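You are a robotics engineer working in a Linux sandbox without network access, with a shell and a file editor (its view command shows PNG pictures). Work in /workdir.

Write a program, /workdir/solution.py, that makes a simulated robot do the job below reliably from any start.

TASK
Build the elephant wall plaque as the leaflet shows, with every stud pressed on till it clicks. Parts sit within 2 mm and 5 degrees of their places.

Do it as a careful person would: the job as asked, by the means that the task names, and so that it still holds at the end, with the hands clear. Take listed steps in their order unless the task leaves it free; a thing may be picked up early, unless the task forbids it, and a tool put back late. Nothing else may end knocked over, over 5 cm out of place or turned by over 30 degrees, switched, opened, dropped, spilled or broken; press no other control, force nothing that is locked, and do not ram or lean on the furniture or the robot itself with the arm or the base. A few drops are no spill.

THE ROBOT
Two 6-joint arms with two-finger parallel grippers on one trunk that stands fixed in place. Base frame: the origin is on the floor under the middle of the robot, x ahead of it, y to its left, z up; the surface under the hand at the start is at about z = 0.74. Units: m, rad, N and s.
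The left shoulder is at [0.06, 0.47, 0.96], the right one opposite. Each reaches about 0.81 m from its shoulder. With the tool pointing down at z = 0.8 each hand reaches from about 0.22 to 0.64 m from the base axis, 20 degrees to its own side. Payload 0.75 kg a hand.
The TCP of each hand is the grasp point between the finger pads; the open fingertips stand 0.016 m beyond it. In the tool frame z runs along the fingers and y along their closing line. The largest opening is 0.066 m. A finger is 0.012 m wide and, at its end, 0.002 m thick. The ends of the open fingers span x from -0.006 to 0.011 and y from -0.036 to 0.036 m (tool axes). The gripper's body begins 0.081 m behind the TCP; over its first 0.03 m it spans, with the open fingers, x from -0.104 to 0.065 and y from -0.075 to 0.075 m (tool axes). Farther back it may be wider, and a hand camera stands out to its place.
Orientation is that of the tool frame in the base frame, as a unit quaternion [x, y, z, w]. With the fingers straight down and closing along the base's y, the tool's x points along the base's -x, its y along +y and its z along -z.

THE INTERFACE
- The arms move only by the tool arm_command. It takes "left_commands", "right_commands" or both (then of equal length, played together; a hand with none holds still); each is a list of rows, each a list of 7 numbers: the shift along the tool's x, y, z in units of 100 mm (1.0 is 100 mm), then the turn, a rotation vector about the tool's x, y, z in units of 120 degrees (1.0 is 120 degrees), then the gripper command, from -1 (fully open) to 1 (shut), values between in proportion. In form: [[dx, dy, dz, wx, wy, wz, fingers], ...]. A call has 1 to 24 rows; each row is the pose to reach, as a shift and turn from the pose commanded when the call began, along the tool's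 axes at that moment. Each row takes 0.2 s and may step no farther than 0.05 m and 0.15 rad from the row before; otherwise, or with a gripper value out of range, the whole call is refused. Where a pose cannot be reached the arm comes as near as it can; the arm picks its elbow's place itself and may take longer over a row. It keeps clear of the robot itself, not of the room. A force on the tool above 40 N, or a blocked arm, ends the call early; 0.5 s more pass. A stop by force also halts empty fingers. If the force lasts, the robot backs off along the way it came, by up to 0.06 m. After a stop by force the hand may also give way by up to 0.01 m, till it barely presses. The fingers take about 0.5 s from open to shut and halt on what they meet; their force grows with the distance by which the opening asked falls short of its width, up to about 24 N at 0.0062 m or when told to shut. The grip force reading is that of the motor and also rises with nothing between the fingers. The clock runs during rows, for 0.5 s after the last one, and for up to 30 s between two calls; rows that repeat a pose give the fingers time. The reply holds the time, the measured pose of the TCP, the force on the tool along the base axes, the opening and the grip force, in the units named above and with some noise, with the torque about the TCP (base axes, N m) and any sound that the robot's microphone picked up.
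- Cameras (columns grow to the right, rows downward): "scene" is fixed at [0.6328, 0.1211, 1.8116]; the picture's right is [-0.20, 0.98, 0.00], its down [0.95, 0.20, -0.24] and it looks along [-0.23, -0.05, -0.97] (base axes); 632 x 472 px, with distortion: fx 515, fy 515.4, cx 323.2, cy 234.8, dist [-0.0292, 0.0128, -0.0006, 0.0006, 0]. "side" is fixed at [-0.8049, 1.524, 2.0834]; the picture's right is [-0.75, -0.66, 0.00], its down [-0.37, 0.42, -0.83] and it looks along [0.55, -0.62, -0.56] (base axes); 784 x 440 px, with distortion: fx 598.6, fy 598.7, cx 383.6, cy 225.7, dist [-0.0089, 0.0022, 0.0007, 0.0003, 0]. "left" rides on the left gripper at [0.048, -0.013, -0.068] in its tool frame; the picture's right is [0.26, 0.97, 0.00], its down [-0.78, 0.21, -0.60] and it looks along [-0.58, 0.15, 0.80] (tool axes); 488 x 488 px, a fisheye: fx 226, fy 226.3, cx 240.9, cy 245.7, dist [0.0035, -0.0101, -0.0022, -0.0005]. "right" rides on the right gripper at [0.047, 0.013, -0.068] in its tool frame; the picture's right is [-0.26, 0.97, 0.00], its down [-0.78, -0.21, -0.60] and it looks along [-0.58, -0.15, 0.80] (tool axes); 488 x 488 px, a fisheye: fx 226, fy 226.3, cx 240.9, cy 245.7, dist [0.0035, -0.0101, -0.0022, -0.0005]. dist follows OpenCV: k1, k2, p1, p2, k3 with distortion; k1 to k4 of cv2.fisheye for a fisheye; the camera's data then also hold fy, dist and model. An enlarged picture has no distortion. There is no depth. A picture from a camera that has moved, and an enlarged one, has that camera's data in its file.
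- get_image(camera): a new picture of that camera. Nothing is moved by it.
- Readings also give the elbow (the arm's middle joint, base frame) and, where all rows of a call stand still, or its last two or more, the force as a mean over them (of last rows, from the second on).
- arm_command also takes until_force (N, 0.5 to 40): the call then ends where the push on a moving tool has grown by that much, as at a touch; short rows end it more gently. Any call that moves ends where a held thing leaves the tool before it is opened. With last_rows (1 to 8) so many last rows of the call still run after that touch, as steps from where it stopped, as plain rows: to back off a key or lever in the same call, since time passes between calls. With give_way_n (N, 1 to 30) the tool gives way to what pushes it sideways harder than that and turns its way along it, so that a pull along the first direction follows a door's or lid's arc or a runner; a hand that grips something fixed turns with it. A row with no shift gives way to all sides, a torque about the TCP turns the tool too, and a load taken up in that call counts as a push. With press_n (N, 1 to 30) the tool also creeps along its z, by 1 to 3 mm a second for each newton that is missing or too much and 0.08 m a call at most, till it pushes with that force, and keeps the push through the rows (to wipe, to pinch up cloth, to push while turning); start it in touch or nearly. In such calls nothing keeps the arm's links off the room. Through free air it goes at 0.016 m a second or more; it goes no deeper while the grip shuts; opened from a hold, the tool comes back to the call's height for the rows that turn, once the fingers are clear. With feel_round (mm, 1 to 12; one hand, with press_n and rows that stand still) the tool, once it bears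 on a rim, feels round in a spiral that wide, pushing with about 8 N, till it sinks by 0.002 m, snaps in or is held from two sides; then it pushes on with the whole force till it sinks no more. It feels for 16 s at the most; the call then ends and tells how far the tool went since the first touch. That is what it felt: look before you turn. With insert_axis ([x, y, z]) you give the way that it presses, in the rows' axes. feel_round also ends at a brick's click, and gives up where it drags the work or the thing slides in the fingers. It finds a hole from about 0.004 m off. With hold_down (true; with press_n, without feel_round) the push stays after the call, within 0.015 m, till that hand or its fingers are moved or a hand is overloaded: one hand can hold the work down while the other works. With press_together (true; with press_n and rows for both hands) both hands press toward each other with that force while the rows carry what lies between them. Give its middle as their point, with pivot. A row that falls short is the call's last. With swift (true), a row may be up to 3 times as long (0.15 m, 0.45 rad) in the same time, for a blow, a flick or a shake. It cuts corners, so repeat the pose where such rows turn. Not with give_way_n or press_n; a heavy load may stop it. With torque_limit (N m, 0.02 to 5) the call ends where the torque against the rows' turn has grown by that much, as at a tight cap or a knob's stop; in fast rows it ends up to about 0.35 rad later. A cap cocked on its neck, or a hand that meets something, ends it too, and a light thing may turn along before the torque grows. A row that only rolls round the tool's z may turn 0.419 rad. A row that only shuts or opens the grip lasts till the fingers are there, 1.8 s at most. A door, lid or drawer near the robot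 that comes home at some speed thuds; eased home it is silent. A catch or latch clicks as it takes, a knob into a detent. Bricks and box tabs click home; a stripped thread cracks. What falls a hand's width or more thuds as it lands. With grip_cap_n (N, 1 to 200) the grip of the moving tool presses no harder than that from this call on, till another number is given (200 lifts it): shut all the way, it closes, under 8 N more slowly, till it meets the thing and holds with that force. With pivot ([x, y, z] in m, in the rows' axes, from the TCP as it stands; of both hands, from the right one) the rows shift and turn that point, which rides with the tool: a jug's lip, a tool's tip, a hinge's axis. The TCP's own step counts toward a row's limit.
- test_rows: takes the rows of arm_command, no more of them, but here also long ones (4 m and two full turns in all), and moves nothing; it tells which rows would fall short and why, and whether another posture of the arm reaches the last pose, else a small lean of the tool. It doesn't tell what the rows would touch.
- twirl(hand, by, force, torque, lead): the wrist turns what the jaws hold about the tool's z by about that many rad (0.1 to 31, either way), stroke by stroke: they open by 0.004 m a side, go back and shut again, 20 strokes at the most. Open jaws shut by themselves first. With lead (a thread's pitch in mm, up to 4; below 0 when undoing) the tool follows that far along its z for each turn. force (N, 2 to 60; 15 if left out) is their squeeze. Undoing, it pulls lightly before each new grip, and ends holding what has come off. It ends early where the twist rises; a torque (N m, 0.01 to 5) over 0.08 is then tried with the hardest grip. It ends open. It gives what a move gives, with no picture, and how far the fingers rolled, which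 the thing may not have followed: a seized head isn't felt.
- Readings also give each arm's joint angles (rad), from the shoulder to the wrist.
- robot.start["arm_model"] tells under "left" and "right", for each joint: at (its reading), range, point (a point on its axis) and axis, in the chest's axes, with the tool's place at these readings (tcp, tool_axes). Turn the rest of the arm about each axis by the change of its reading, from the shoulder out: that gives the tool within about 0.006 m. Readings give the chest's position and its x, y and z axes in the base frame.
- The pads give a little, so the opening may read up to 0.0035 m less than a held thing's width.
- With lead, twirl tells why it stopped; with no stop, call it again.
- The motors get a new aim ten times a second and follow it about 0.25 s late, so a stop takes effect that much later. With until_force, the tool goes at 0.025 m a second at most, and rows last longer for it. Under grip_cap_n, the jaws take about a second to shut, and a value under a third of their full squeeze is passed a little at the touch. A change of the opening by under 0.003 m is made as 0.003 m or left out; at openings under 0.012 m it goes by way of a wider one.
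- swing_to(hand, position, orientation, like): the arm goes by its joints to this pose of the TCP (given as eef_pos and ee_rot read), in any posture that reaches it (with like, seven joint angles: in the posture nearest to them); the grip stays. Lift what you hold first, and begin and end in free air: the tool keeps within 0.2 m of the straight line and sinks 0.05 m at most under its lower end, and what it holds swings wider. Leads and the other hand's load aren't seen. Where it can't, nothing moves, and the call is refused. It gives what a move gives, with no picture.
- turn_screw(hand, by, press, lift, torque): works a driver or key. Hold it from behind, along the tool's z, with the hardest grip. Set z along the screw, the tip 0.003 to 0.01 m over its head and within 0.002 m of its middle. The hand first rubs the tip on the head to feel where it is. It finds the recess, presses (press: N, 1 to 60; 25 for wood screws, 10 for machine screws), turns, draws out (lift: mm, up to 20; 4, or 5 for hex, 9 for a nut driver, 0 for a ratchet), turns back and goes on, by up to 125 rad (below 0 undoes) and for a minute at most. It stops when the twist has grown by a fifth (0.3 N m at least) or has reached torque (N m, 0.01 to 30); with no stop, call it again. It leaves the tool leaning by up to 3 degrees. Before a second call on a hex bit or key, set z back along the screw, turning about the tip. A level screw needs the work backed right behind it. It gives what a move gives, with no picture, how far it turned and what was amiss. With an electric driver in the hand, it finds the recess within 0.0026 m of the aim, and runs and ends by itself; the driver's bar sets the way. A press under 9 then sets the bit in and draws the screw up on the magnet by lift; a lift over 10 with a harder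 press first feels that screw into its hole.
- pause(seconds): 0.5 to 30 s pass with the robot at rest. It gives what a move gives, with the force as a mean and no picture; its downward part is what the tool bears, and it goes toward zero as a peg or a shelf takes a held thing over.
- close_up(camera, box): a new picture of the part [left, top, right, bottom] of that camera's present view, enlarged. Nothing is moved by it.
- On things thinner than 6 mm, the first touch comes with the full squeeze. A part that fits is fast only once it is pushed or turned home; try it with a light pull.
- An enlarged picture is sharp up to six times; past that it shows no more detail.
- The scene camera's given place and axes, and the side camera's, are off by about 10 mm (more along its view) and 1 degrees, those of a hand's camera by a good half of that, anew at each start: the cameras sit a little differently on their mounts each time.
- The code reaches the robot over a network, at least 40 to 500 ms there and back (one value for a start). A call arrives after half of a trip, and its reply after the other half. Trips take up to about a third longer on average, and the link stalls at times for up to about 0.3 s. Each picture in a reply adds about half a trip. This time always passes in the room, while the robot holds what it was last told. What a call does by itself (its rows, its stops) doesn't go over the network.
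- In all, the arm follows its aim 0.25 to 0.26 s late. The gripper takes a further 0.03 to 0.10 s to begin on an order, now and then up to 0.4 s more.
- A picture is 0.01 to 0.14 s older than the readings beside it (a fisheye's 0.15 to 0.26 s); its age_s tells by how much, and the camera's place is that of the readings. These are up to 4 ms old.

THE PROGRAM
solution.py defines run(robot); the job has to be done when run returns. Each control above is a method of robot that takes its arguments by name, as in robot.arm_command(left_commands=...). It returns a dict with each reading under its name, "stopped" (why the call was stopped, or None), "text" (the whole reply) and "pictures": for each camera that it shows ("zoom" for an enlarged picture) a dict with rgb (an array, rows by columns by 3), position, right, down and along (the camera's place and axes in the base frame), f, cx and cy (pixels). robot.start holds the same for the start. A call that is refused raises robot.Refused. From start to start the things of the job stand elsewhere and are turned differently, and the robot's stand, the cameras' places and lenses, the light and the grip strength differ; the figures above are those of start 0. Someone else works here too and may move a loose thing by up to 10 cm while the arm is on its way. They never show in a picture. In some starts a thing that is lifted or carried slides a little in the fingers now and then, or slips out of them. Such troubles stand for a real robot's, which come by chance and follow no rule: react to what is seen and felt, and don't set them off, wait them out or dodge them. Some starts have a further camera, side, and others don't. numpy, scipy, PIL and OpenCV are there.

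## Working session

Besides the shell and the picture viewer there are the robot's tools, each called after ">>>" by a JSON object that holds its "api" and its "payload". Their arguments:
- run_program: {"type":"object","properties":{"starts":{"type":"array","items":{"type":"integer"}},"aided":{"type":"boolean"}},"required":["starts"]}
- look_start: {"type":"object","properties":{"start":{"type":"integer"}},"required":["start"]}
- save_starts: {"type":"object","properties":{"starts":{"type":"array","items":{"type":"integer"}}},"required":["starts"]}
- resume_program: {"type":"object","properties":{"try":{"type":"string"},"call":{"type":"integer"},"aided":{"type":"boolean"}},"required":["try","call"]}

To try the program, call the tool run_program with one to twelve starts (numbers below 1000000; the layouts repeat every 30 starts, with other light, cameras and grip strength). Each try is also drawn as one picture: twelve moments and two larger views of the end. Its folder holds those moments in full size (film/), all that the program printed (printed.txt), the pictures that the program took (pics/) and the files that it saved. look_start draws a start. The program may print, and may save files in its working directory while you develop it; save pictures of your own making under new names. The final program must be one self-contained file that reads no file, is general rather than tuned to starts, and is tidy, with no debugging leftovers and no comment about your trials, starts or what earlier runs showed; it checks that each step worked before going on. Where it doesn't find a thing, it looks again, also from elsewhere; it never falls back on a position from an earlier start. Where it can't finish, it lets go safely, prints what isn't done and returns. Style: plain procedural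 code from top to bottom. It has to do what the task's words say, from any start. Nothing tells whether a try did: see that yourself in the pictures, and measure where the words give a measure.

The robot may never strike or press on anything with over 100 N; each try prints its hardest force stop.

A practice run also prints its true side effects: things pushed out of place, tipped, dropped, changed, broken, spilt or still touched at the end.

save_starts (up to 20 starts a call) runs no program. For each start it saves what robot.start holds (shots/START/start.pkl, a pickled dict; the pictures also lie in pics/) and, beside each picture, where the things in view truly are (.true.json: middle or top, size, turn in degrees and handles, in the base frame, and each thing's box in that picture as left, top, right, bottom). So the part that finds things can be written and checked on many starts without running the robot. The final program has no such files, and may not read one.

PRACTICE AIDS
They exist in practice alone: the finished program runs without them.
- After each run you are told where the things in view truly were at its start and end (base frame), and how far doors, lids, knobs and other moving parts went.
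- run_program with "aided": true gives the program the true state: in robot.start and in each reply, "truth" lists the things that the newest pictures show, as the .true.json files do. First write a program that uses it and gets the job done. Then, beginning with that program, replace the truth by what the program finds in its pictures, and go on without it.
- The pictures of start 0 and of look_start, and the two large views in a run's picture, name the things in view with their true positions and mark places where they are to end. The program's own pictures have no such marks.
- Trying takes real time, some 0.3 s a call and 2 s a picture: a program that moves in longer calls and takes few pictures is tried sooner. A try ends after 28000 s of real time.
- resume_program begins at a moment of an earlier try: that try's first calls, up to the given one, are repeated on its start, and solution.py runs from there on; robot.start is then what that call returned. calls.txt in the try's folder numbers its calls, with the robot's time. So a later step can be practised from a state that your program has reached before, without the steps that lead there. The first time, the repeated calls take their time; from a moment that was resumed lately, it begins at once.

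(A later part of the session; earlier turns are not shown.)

View /tmp/a.png

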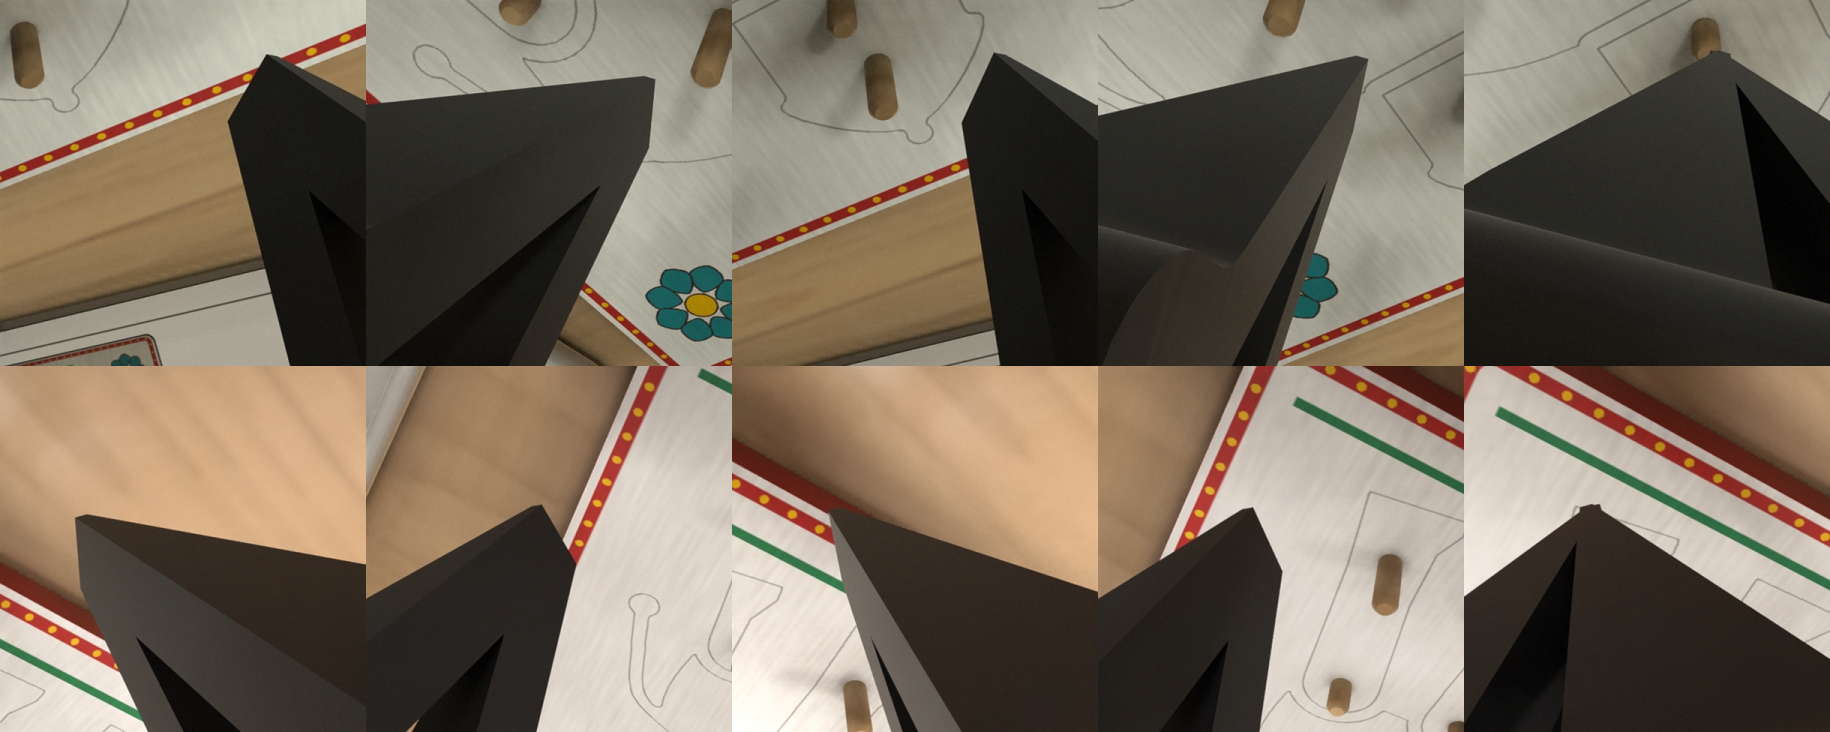

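View /tmp/b.png

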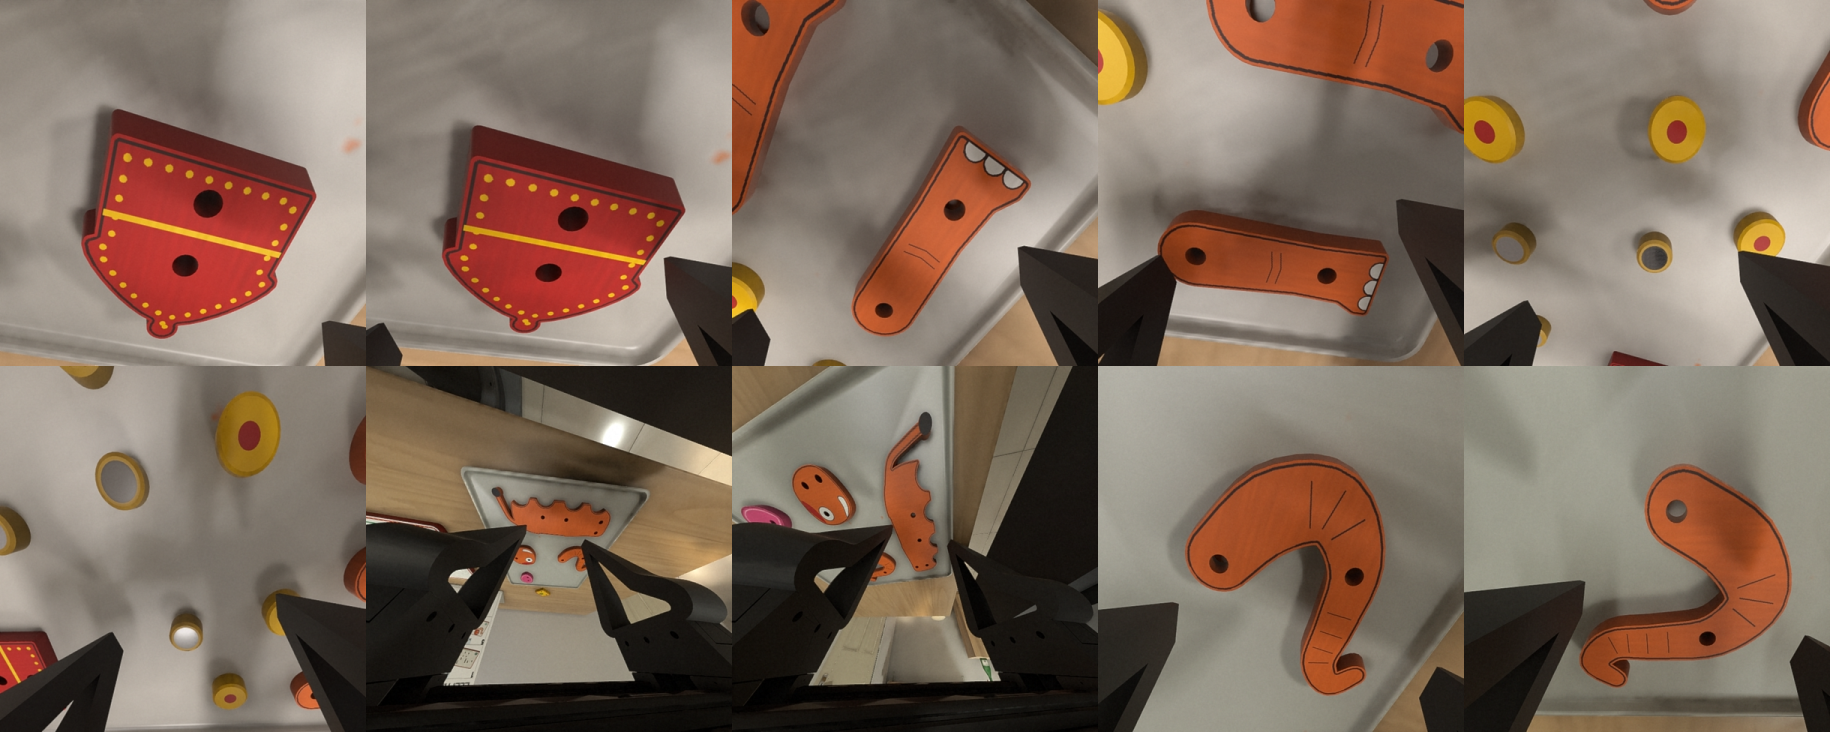

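```bash
cd /workdir; ls; ls src dev runs; cat src/s0_head.py src/s1_models.py
```

```text
__pycache__
dev
pics
runs
shots
solution.py
src
start0
dev:
TZ.pkl
T_scene0.pkl
ba.pkl
cam.py
e1.py
e2.py
e3.py
e4.py
e5.py
e6.py
e7.py
e8.py
e9.py
explib.py
k1.py
k2.py
l1.py
l10.py
l2.py
l3.py
l4.py
l5.py
l6.py
l7.py
l8.py
l9.py
m1.py
m2.py
m3.py
m4.py
mk.sh
mont.py
p1.py
parts_raw.pkl
pins.pkl
plaque_ortho.npy
r1.py
r2.py
steps.npy
t1.py
t2.py
t3.py
t4.py
t5.py
t6.py
t7.py
t8.py
util.py
v1.py
xlib.py

runs:
002_start13
003_start0
004_start0
005_start0
006_start0
007_start0
007_start13
007_start17
008_start0
009_start0
009_start13
010_start0
011_start0
011_start13
012_start0
013_start0
014_start0
015_start0
015_start13
015_start17

src:
s0_head.py
s1_models.py
s2_vision.py
s3_kin.py
"""Builds the elephant wall plaque: eleven flat parts go over the pins, then ten studs are pressed on.

Lengths are in mm and poses are 4 x 4 matrices.  Every thing has its own frame on its top face, z up.
The hand cameras measure each thing by its printed marks, and the hand is steered by what they see.
"""
import cv2
import numpy as np
from numpy.linalg import inv, norm
from scipy.optimize import least_squares
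from scipy.spatial.transform import Rotation


# ---------------------------------------------------------------- small geometry

def pose(rotation=np.eye(3), place=(0, 0, 0)):
    result = np.eye(4)
    result[:3, :3], result[:3, 3] = rotation, place
    return result


def twist(v):
    """The pose of a shift v[:3] and a rotation vector v[3:]."""
    return pose(Rotation.from_rotvec(v[3:6]).as_matrix(), v[:3])


def untwist(T):
    return np.r_[T[:3, 3], Rotation.from_matrix(T[:3, :3]).as_rotvec()]


def flat(x=0, y=0, z=0, yaw=0):
    return twist(np.array([x, y, z, 0, 0, yaw], float))


def yaw_of(T):
    return np.arctan2(T[1, 0], T[0, 0])


def tilt_of(T):
    return np.arccos(np.clip(T[2, 2], -1, 1))


def carry(T, points):
    return np.asarray(points, float) @ T[:3, :3].T + T[:3, 3]


def lifted(points, z=0.0):
    points = np.asarray(points, float)
    return np.concatenate([points, np.full(points.shape[:-1] + (1,), z)], -1)


def polygon(text):
    return np.array(text.replace(",", " ").split(), float).reshape(-1, 2)


def circle(centre, radius, count=32):
    angles = np.arange(count) * 2 * np.pi / count
    return np.add(centre, radius * np.c_[np.cos(angles), np.sin(angles)])


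def box(x0, y0, x1, y1):
    return np.array([[x0, y0], [x1, y0], [x1, y1], [x0, y1]], float)


def walk(shape, step, first=0.5):
    """Points evenly spread round a closed polygon, with the normals there."""
    edges = np.roll(shape, -1, 0) - shape
    lengths = norm(edges, axis=1)
    ends = np.cumsum(lengths)
    count = max(4, round(ends[-1] / step))
    at = (np.arange(count) + first) * ends[-1] / count
    k = np.searchsorted(ends, at)
    along = edges[k] / lengths[k, None]
    return shape[k] + along * (at - ends[k] + lengths[k])[:, None], along[:, ::-1] * [1, -1]


# ---------------------------------------------------------------- the kit

# The dark line that is printed just inside the edge of each part, and the other marks on the top faces.
BODY = polygon("""
    -86.9,17.4 -85.9,19.9 -84.3,21.7 -83,22.4 -79.7,23.6 -74.7,24.2 -64.8,24.4 -58.3,25 -34.5,28.2 -21,29.6
    -18.7,28.7 25.2,28.6 27.5,30 34.5,29.2 41.3,27.8 46.6,26.2 53.1,23.5 59.5,19.4 68.6,14.5 73.4,11.3 76,8.8
    78.2,5.6 80.8,-0.6 87.3,-22.7 87,-28 83.2,-24.3 77.8,-6.5 74.9,2.1 72,6.5 68.9,8.8 67.5,8.2 68.2,4.3
    68.9,-1.5 69,-6.3 67.6,-18.3 64.3,-15.7 61.3,-14 58,-12.9 53.5,-12.8 49,-14.3 45.5,-16.8 43,-20 41.3,-24.6
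    33.3,-24.6 31.3,-20.6 28.6,-17.7 25,-15.7 20.1,-14.6 16.4,-15 11.5,-17.1 8.1,-20.3 5.6,-24.9 -8.3,-25.1
    -10.8,-20.4 -13.9,-17.2 -19,-14.9 -23.4,-14.6 -27.3,-15.5 -30.9,-17.4 -33.9,-20.4 -36.4,-25.6 -46,-25.6
    -48.6,-20.5 -52.4,-16.9 -58.5,-14.5 -62.6,-14.7 -65.6,-15.5 -69,-17.5 -72.2,-20.6 -77.6,-17.4 -81.3,-14.3
    -83.7,-10.6 -85.3,-6.9 -86.6,-0.7 -87.4,13.8""")
LEG = polygon("""
    -10.8,27.7 -9.7,31.1 -7.8,33.6 -5.1,35.7 -1.7,36.8 1.6,36.8 5.1,35.7 7.8,33.6 9.6,31.3 10.8,27.9 10.9,24.3
    9.9,-13 10.9,-36 -13.9,-36 -13.9,-31.2 -10,-24.2 -8.9,-8.3 -10.9,25.7""")
TRUNK = polygon("""
    -40.5,27 -36.5,34.4 -32.6,38.4 -29.5,39.8 -25.2,39.4 -21,37.2 -18.1,34.6 -15.4,31.2 -13.4,27.7 -12.2,23.7
    -11.2,9.6 -9.7,-4.9 -8.8,-8.9 -6.1,-13.5 -3.3,-16.6 0.4,-19 6.2,-14.6 13.5,-7 20.4,3.7 23.4,6.7 27.4,8.3
    30.5,8.5 34.4,7.5 37.4,5.1 39.3,2.6 40.4,-1.7 39.7,-6.5 33.9,-18 30.4,-24 25.8,-29.8 20.7,-33.7 14.7,-36.9
    9.4,-38.9 3.3,-39.9 -3.4,-39.2 -9.5,-36.2 -14.4,-32.2 -18.3,-27.6 -20.9,-23.7 -23.4,-18.5 -25,-12.7
    -25.6,-6.6 -25.8,12.1 -25.2,21.8 -25.8,24.8 -28.5,28.7 -33.3,23.9 -35.4,22.7 -37.6,22.7 -39.8,24.3""")
HOWDAH = polygon("""
    -21.9,-25.4 -21.9,-3.1 -24.4,-1.1 -23.7,2 -21.3,5.6 -18.6,8.6 -15.2,11.8 -9.4,16.2 -3.1,19.2 -3.4,22.5
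    -2.4,24.1 0,25.1 2.4,24.1 3.4,22.5 3.1,19.2 9.4,16.2 15.2,11.8 18.6,8.6 21.3,5.6 23.7,2 24.4,-1.1 21.9,-3.1
    21.9,-25.4""")
HOWDAH_DOTS = polygon("""
    -19.2,-3.5 -19.2,-12.3 -19.2,-16.8 -19.2,-21.3 -16.1,-22.6 -11.6,-22.6 -7.2,-22.6 -2.8,-22.6 1.7,-22.6
    6.1,-22.6 10.6,-22.6 15,-22.6 19.3,-22.4 19.3,-18 19.2,-13.5 19.2,-4.6 20.6,-0.6 19.9,2.8 17,6.3 13.8,9.3
    10.4,12.2 6.7,14.5 2.6,16.4 -1.6,17 -5.6,15.1 -9.4,12.8 -12.9,10.1 -16.2,7.1 -19.2,3.8 -21.5,0.1""")
HEAD = polygon("""
    -28.4,6.6 -27.4,12.3 -26.5,16 -24.6,20.1 -22.8,22.3 -20.9,24 -17.4,26.2 -13.5,27.6 -8.9,28.8 -1.4,29.2
    7,28.1 12.1,26.2 16,24.1 18.9,21.4 22.1,17.2 24.1,13.7 25.8,9.7 27.4,4.7 28.1,0.8 28.5,-4.4 28.2,-9.8
    27.1,-14.7 25.5,-18.3 22.8,-21.1 18.9,-23.5 14.6,-25.3 10.1,-26.7 2.3,-28.6 -3.4,-29.1 -9.3,-28.9
    -13.1,-27.7 -16,-25.9 -18.9,-23.2 -22.4,-18.3 -25.6,-12 -27.4,-5.9 -28.5,1.4""")
TUSK = polygon("""
    -23.6,-15.1 -22.6,-14.6 -11.6,-18.8 -2.4,-19.4 -1,-20.5 -1,-22.5 -2.1,-24.7 -4,-25.9 -7.5,-25.9 -12.2,-24.8
    -14.9,-23.5 -19.6,-19.7""")
CAP = polygon("""
    -23.6,20.8 -15.6,24.8 -5.9,28.1 1.8,28.5 4.6,27.9 6.4,26.4 5.9,25 3,22.8 -0.3,21 -4.9,19.3 -12.3,18.6
    -21.7,19.2""")
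CLOTH = polygon("""
    -29.7,-17.3 -27.2,18.7 -26.3,20.1 -24.6,20.9 24.6,20.9 26.3,20.1 27.2,18.7 29.7,-17.3 29.4,-19.2 28.1,-20.6
    26.2,-21 -26.2,-21 -28.1,-20.6 -29.4,-19.2""")
CLOTH_BAND = polygon("-27.4,-18.7 -24.9,18.6 24.9,18.6 27.4,-18.7")
CLOTH_FLOWER = polygon("""
    0,16 -1.9,15.4 -3.8,13.5 -6.2,13 -7.6,11.9 -8.3,10 -7.7,6.9 -8.3,4.4 -7.9,2.6 -6.9,1.3 -3.7,0.3 -2.3,-1.2
    0,-2.2 2.3,-1.2 3.7,0.3 6.9,1.3 7.9,2.6 8.3,4.4 7.7,6.9 8.3,10 7.6,11.9 6.2,13 3.8,13.5 1.9,15.4""")
EAR = polygon("""
    -18.8,6.3 -18.5,10.6 -18,13.6 -16.6,17.1 -15,19.9 -12.2,23.1 -9.5,25.2 -6.1,26.4 -3.5,26.5 -0.4,26.3
    4.4,25.2 7.3,24.1 9.8,22.7 12.5,20.1 15,16.8 17,12.5 18.4,7.5 18.8,2.6 18.2,-2.6 16.1,-10.3 14.1,-14.8
    11.6,-18.1 8.1,-21.9 3.2,-25.5 0.1,-26.5 -2.6,-26.2 -5.4,-24.5 -8.5,-21.7 -11.9,-17.7 -14,-14.2 -15.5,-11.3
    -16.8,-7.6 -18.3,-1.3""")
EAR_LINE = polygon("""
    -16,6.2 -15.7,10 -15.2,13.1 -13.6,16.8 -12.1,19 -10.1,21.2 -7,23.2 -5.3,23.5 0,23.3 5,21.9 8.3,20.1
    10.6,17.8 12.5,15.4 15.1,9.5 15.7,6.4 16,2.5 15.2,-2.5 14.1,-7.1 11.5,-13.4 9.5,-16.4 6.7,-19.1 3.3,-21.9
    1.4,-23 0,-23.5 -1.8,-23.3 -3.8,-22 -6.3,-19.8 -10.2,-15.4 -13.1,-9.5 -14.3,-6.1 -15.4,-1.3""")
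PETAL = polygon("0,6 1.4,6.7 3.6,8.7 5.1,12.7 4.4,14 2.7,15.7 0,17 -2.7,15.7 -4.4,14 -5.1,12.7 -3.6,8.7 -1.4,6.7")

ORANGE, RED, YELLOW, PINK = (175, 87, 45), (145, 50, 43), (185, 147, 30), (165, 69, 93)
WHITE, INK, TEAL, GREEN, WOOD = (195, 195, 195), (45, 28, 22), (45, 110, 105), (42, 97, 58), (135, 110, 78)
THICK = 10.0        # of every flat part
RIM = 0.9           # from the dark line to the edge


def part(colour, line, holes, bore, marks=()):
    """A mark is (colour, polygon, width of its stroke or 0 if it is filled)."""
    marks = list(marks) + [(INK, line, 0.55)] + [(INK, circle(hole, bore), 0) for hole in holes]
    return {"colour": colour, "line": line, "holes": np.array(holes), "marks": marks, "step": 1.0, "grain": 0.05}


def plaque():
    corners = ((140, 96), (-140, 96), (-140, -96), (140, -96))
    band = np.vstack([circle(corner, 4)[np.arange(8 * k, 8 * k + 9) % 32] for k, corner in enumerate(corners)])
    dots, across = walk(np.roll(band, -9, 0), 7.0227, first=0.931)
    marks = [(RED, band, 3.3), (GREEN, box(-70.2, -91.3, 136, -89.1), 0)]
    for centre in ((118, 74), (-118, -74)):
        shapes = [(TEAL, carry(flat(*centre, 0, k * np.pi / 4), lifted(PETAL))[:, :2]) for k in range(8)]
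        for colour, shape in shapes + [(YELLOW, circle(centre, 5))]:
            marks += [(colour, shape, 0), (INK, shape, 0.45)]
    return {"colour": WHITE, "around": WOOD, "line": box(-148, -104, 148, 104), "marks": marks, "step": 3.0,
            "grain": 0.1, "dots": (dots, across[:, ::-1] * [1, -1])}


KIT = {
    "plaque": plaque(),
    "body": part(ORANGE, BODY, [(-74.23, 17.13), (-73.24, -2.83), (-16.32, -0.94), (21.64, -1.01)], 3.3,
                 [(INK, circle((86.4, -28.6), 5.2), 0)]),
    "leg": part(ORANGE, LEG, [(0, 26), (0, -18)], 3.3),
    "trunk": part(ORANGE, TRUNK, [(-16.38, -12.28), (29.57, -0.36)], 3.3),
    "howdah": part(RED, HOWDAH, [(0, -0.5), (0, -17.5)], 3.25,
                   [(YELLOW, circle(dot, 0.85), 0) for dot in HOWDAH_DOTS] + [(YELLOW, box(-21.6, -10.2, 21.6, -8.65), 0)]),
    "head": part(ORANGE, HEAD, [(-13.45, 9.22), (16.54, 7.22), (17.56, -12.73)], 3.43,
                 [(RED, CAP, 0), (WHITE, TUSK, 0), (INK, TUSK, 0.5),
                  (WHITE, circle((-13.5, 9.2), 8.5), 0), (INK, circle((-13.5, 9.2), 8.5), 0.5)]),
    "cloth": part(YELLOW, CLOTH, [(-19, -7), (19, -7)], 3.37,
                  [(RED, CLOTH_BAND, 2.0), (GREEN, CLOTH_FLOWER, 0), (YELLOW, circle((0, 6.93), 3.8), 0),
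                   (RED, circle((0, 6.93), 2.6), 0)]),
    "ear": part(PINK, EAR, [(-5.08, 10.38), (-4.1, -9.6)], 3.5, [(WHITE, EAR_LINE, 0.5)]),
}
```

```bash
cd /workdir; cat src/s2_vision.py src/s3_kin.py
```

```text
# ---------------------------------------------------------------- measuring in pictures

BLURS = 0.1 * 2 ** (np.arange(14) / 2)      # the blurs (mm) at which a model's profiles are kept
STEPS = 0.05 + 0.5 * BLURS                  # the spacing of a profile's samples at each blur
HALF = 6                                    # a profile has this many samples to each side
WINDOW = np.hanning(2 * HALF + 5)[2:-2] / np.hanning(2 * HALF + 5)[2:-2].sum()


def project(picture, points):
    """Pixels of points given in the camera's frame."""
    x, y, z = np.moveaxis(points, -1, 0)
    k = picture.get("dist")
    if picture.get("model") == "fisheye":
        r = np.hypot(x, y) + 1e-9
        t = np.arctan2(r, z)
        scale = t * (1 + k[0] * t ** 2 + k[1] * t ** 4 + k[2] * t ** 6 + k[3] * t ** 8) / r
        scale = np.where(t < 1.3, scale, 1e3)
    else:
        scale = 1 / np.maximum(z, 1e-3)
        if k is not None:
            r2 = np.minimum((x * x + y * y) * scale ** 2, 1.5)
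            scale = scale * (1 + k[0] * r2 + k[1] * r2 ** 2)
    pixels = np.stack([x * scale * picture["f"] + picture["cx"],
                       y * scale * picture.get("fy", picture["f"]) + picture["cy"]], -1)
    return np.clip(pixels, -9999, 9999)


def within(picture, pixels, margin=2):
    height, width = picture["rgb"].shape[:2]
    inside = (pixels > margin).all(-1) & (pixels[..., 0] < width - 1 - margin) & (pixels[..., 1] < height - 1 - margin)
    if picture.get("model") == "fisheye":
        inside &= norm(pixels - [width / 2, height / 2], axis=-1) < 0.485 * width
    return inside


def sample(image, pixels):
    return cv2.remap(image, pixels.astype(np.float32), None, cv2.INTER_CUBIC, borderMode=cv2.BORDER_REPLICATE)


def blurred(picture, blur):
    if blur not in picture:
        picture[blur] = cv2.GaussianBlur(picture["rgb"].astype(np.float32), (0, 0), blur)
    return picture[blur]


def prepare(model):
    """Paints a model and keeps, for sites along all its marks, the colour profile across the mark."""
    grain, low = model["grain"], model["line"].min(0) - 30
    width, height = np.ceil((np.ptp(model["line"], axis=0) + 60) / grain).astype(int)
    canvas = np.full((height, width, 3), model.get("around", model["colour"]), np.uint8)
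    dots, lengthwise = model.get("dots", (np.zeros((0, 2)), np.zeros((0, 2))))
    for colour, shape, stroke in ([(model["colour"], model["line"], 0)] + model["marks"]
                                  + [(YELLOW, circle(dot, 1.0), 0) for dot in dots]):
        corners = [np.round((shape - low) / grain * 16).astype(np.int32)]
        if stroke:
            cv2.polylines(canvas, corners, True, colour, round(stroke / grain) - 1, cv2.LINE_8, 4)
        else:
            cv2.fillPoly(canvas, corners, colour, cv2.LINE_8, 4)
    sites, normals = [], []
    for colour, shape, stroke in model["marks"]:
        points, across = walk(shape, model["step"])
        for side in ((-0.5, 0.5) if stroke > 1 else (0,)):
            sites.append(points + side * stroke * across)
            normals.append(across)
    sites, first = np.unique(np.vstack(sites), axis=0, return_index=True)
    normals = np.vstack([np.vstack(normals)[first], lengthwise, lengthwise])
    repeating = np.arange(len(normals)) >= len(sites)
    sites = np.vstack([sites, dots - lengthwise, dots + lengthwise])
    profiles, channels = [], []
    for blur, step in zip(BLURS, STEPS):
        while blur > 3 * grain:
            canvas, grain = cv2.pyrDown(canvas), 2 * grain
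        offsets = np.arange(-HALF, HALF + 1) * step
        image = cv2.GaussianBlur(canvas, (0, 0), 0.95 * blur / grain)
        cuts = sample(image, (sites[:, None] + offsets[:, None] * normals[:, None] - low) / grain).astype(float)
        cuts -= np.einsum("nlc,l->nc", cuts, WINDOW)[:, None]
        channels.append(np.einsum("nlc,l->nc", cuts ** 2, WINDOW).argmax(1))
        profiles.append(cuts[np.arange(len(sites)), :, channels[-1]])
    model.update(sites=lifted(sites), normals=lifted(normals), repeating=repeating,
                 profiles=np.array(profiles), channels=np.array(channels))


def match(model, picture, T, blur, reach):
    """Slides each site's profile along its normal.  T is the model's pose in the camera's frame."""
    sites, normals = model["sites"], model["normals"]
    pixels = project(picture, carry(T, sites))
    across = project(picture, carry(T, sites + 0.1 * normals)) - pixels
    along = project(picture, carry(T, sites + 0.1 * np.cross(normals, (0, 0, 1)))) - pixels
    size = 0.1 * norm(along, axis=1) / (np.abs(across[:, 0] * along[:, 1] - across[:, 1] * along[:, 0]) + 1e-9)
    level = np.round(2 * np.log2(np.maximum(size, 1e-3) * np.hypot(blur, 1.0) / BLURS[0])).astype(int)
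    aliased = model["repeating"] & ((reach > 4) | (level > 6))
    use = np.flatnonzero(within(picture, pixels, 5) & (level < len(BLURS)) & ~aliased)
    level = np.maximum(level[use], 0)
    template = model["profiles"][level, use]
    contrast = np.sqrt(template ** 2 @ WINDOW)
    keep = contrast > 4
    use, level, template, contrast = use[keep], level[keep], template[keep], contrast[keep]
    if len(use) < 8:
        return None
    sites, normals, step = sites[use], normals[use], STEPS[level]
    offsets = np.arange(-HALF - reach, HALF + reach + 1) * step[:, None]
    pixels = project(picture, carry(T, sites[:, None] + offsets[..., None] * normals[:, None]))
    cuts = sample(blurred(picture, blur), pixels)[np.arange(len(use)), :, model["channels"][level, use]]
    cuts = np.lib.stride_tricks.sliding_window_view(cuts, 2 * HALF + 1, axis=1)
    spread = np.maximum(cuts ** 2 @ WINDOW - (cuts @ WINDOW) ** 2, 0) + (0.12 * contrast[:, None]) ** 2 + 1
    scores = np.einsum("nkl,nl->nk", cuts, template * WINDOW) / np.sqrt(spread) / contrast[:, None]
    scores *= within(picture, pixels[:, HALF:-HALF], 4)
    return {"use": use, "scores": scores, "step": step, "size": size[use], "slopes": slopes(T, sites, normals)}


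def slopes(T, sites, normals):
    """How far each site seems to move along its normal for a small twist of the model."""
    rays = sites - inv(T)[:3, 3]
    pull = normals.copy()
    pull[:, 2] = -(normals * rays).sum(1) / rays[:, 2]
    return np.c_[pull, np.cross(sites, pull)]


def peaks(found, nearness):
    """The offset (mm) and the score of each site's best match, near ones preferred."""
    scores = found["scores"]
    reach = scores.shape[1] // 2
    left, middle, right = scores[:, :-2], scores[:, 1:-1], scores[:, 2:]
    merit = np.where((middle >= left) & (middle >= right), middle, -1) - nearness * np.abs(np.arange(1 - reach, reach))
    rows, best = np.arange(len(scores)), merit.argmax(1)
    a, b, c = left[rows, best], middle[rows, best], right[rows, best]
    offset = best + 1 - reach + np.clip(0.5 * (a - c) / np.minimum(a - 2 * b + c, -1e-6), -0.5, 0.5)
    return offset * found["step"], np.where(merit[rows, best] > -1, b, 0)


def refine(model, pictures, T, stages, prior=None, matcher=match):
    """Fits a model's pose to pictures taken from one place.  A stage is (blur, reach).

    prior is (pose, the spread of each part of a twist from it).  The result has the pose T, the number
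    and share of the sites that agree with it, and its covariance."""
    fit = {"T": T, "count": 0, "share": 0.0, "cov": np.eye(6) * 1e4}
    for blur, reach in stages:
        found = [f for f in (matcher(model, picture, T, blur, reach) for picture in pictures) if f]
        if not found:
            return fit
        offset, score = np.hstack([peaks(f, 0.15 / reach) for f in found])
        unit = np.concatenate([np.maximum(f["size"] * np.hypot(blur, 1), 0.12) for f in found])
        rows, offset = np.vstack([f["slopes"] for f in found]) / unit[:, None], offset / unit
        trust = np.clip((score - 0.55) / 0.35, 0, 1)
        stiff = 1 / np.square(prior[1] if prior else (50, 50, 50, 0.3, 0.3, 0.3))
        home = untwist(inv(T) @ prior[0]) if prior else np.zeros(6)
        change = np.zeros(6)
        for scale in np.geomspace(0.4 * reach, 0.35, 8):
            weight = trust / (1 + ((offset - rows @ change) / scale) ** 2 / 2) ** 2
            normal = rows.T @ (rows * weight[:, None]) + np.diag(stiff)
            change = np.linalg.solve(normal, rows.T @ (weight * offset) + stiff * home)
        T = T @ twist(change)
        good = (np.abs(offset - rows @ change) < 0.8) & (score > 0.7)
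        fit = {"T": T, "count": int(good.sum()), "share": good.mean(), "cov": inv(normal),
               "good": np.concatenate([f["use"] for f in found])[good], "miss": (offset - rows @ change)[good] * unit[good]}
    return fit


# ---------------------------------------------------------------- the arms' geometry

JOINTS = [0, 1, 3, 4, 5, 6]     # the third of the seven readings is no joint
ARMS = {}


def describe_arm(start, hand):
    model = start["arm_model"][hand]
    chest = pose(np.array(start["chest axes"]).T, 1000 * np.array(start["chest position"]))
    axes = np.array(model["axis"])[JOINTS] @ chest[:3, :3].T
    tool = pose(Rotation.from_matrix(np.array(model["tool_axes"]).T).as_matrix(), 1000 * np.array(model["tcp"]))
    return {"hand": hand, "at": np.array(model["at"])[JOINTS], "range": np.array(model["range"])[JOINTS],
            "points": carry(chest, 1000 * np.array(model["point"])[JOINTS]),
            "axes": axes / norm(axes, axis=1)[:, None], "tool": chest @ tool}


def forward(arm, q):
    """The tool's pose at joint angles q, and the 6 x 6 Jacobian of its shift and turn."""
    T, points, axes = np.eye(4), np.zeros((6, 3)), np.zeros((6, 3))
    for k in range(6):
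        points[k], axes[k] = carry(T, arm["points"][k]), T[:3, :3] @ arm["axes"][k]
        turn = cv2.Rodrigues(arm["axes"][k] * (q[k] - arm["at"][k]))[0]
        T = T @ pose(turn, arm["points"][k] - turn @ arm["points"][k])
    T = T @ arm["tool"]
    return T, np.vstack([np.cross(axes, T[:3, 3] - points).T, axes.T])


def gap(T, goal):
    """The shift and the turn, both along the base's axes, that lead from T to goal."""
    return np.r_[goal[:3, 3] - T[:3, 3], Rotation.from_matrix(goal[:3, :3] @ T[:3, :3].T).as_rotvec()]


def solve(arm, goal, q):
    """The joint angles near q that bring the tool to a pose near the one it has at q."""
    for _ in range(20):
        T, jacobian = forward(arm, q)
        step = np.linalg.solve(jacobian.T @ jacobian + 1e-5 * np.eye(6), jacobian.T @ gap(T, goal))
        q = q + step / max(1, np.abs(step).max() / 0.3)
        if np.abs(step).max() < 1e-6:
            break
    return q


def read_tool(reply, hand):
    return pose(Rotation.from_quat(reply[hand + "_ee_rot"]).as_matrix(), 1000 * np.array(reply[hand + "_eef_pos"]))
```

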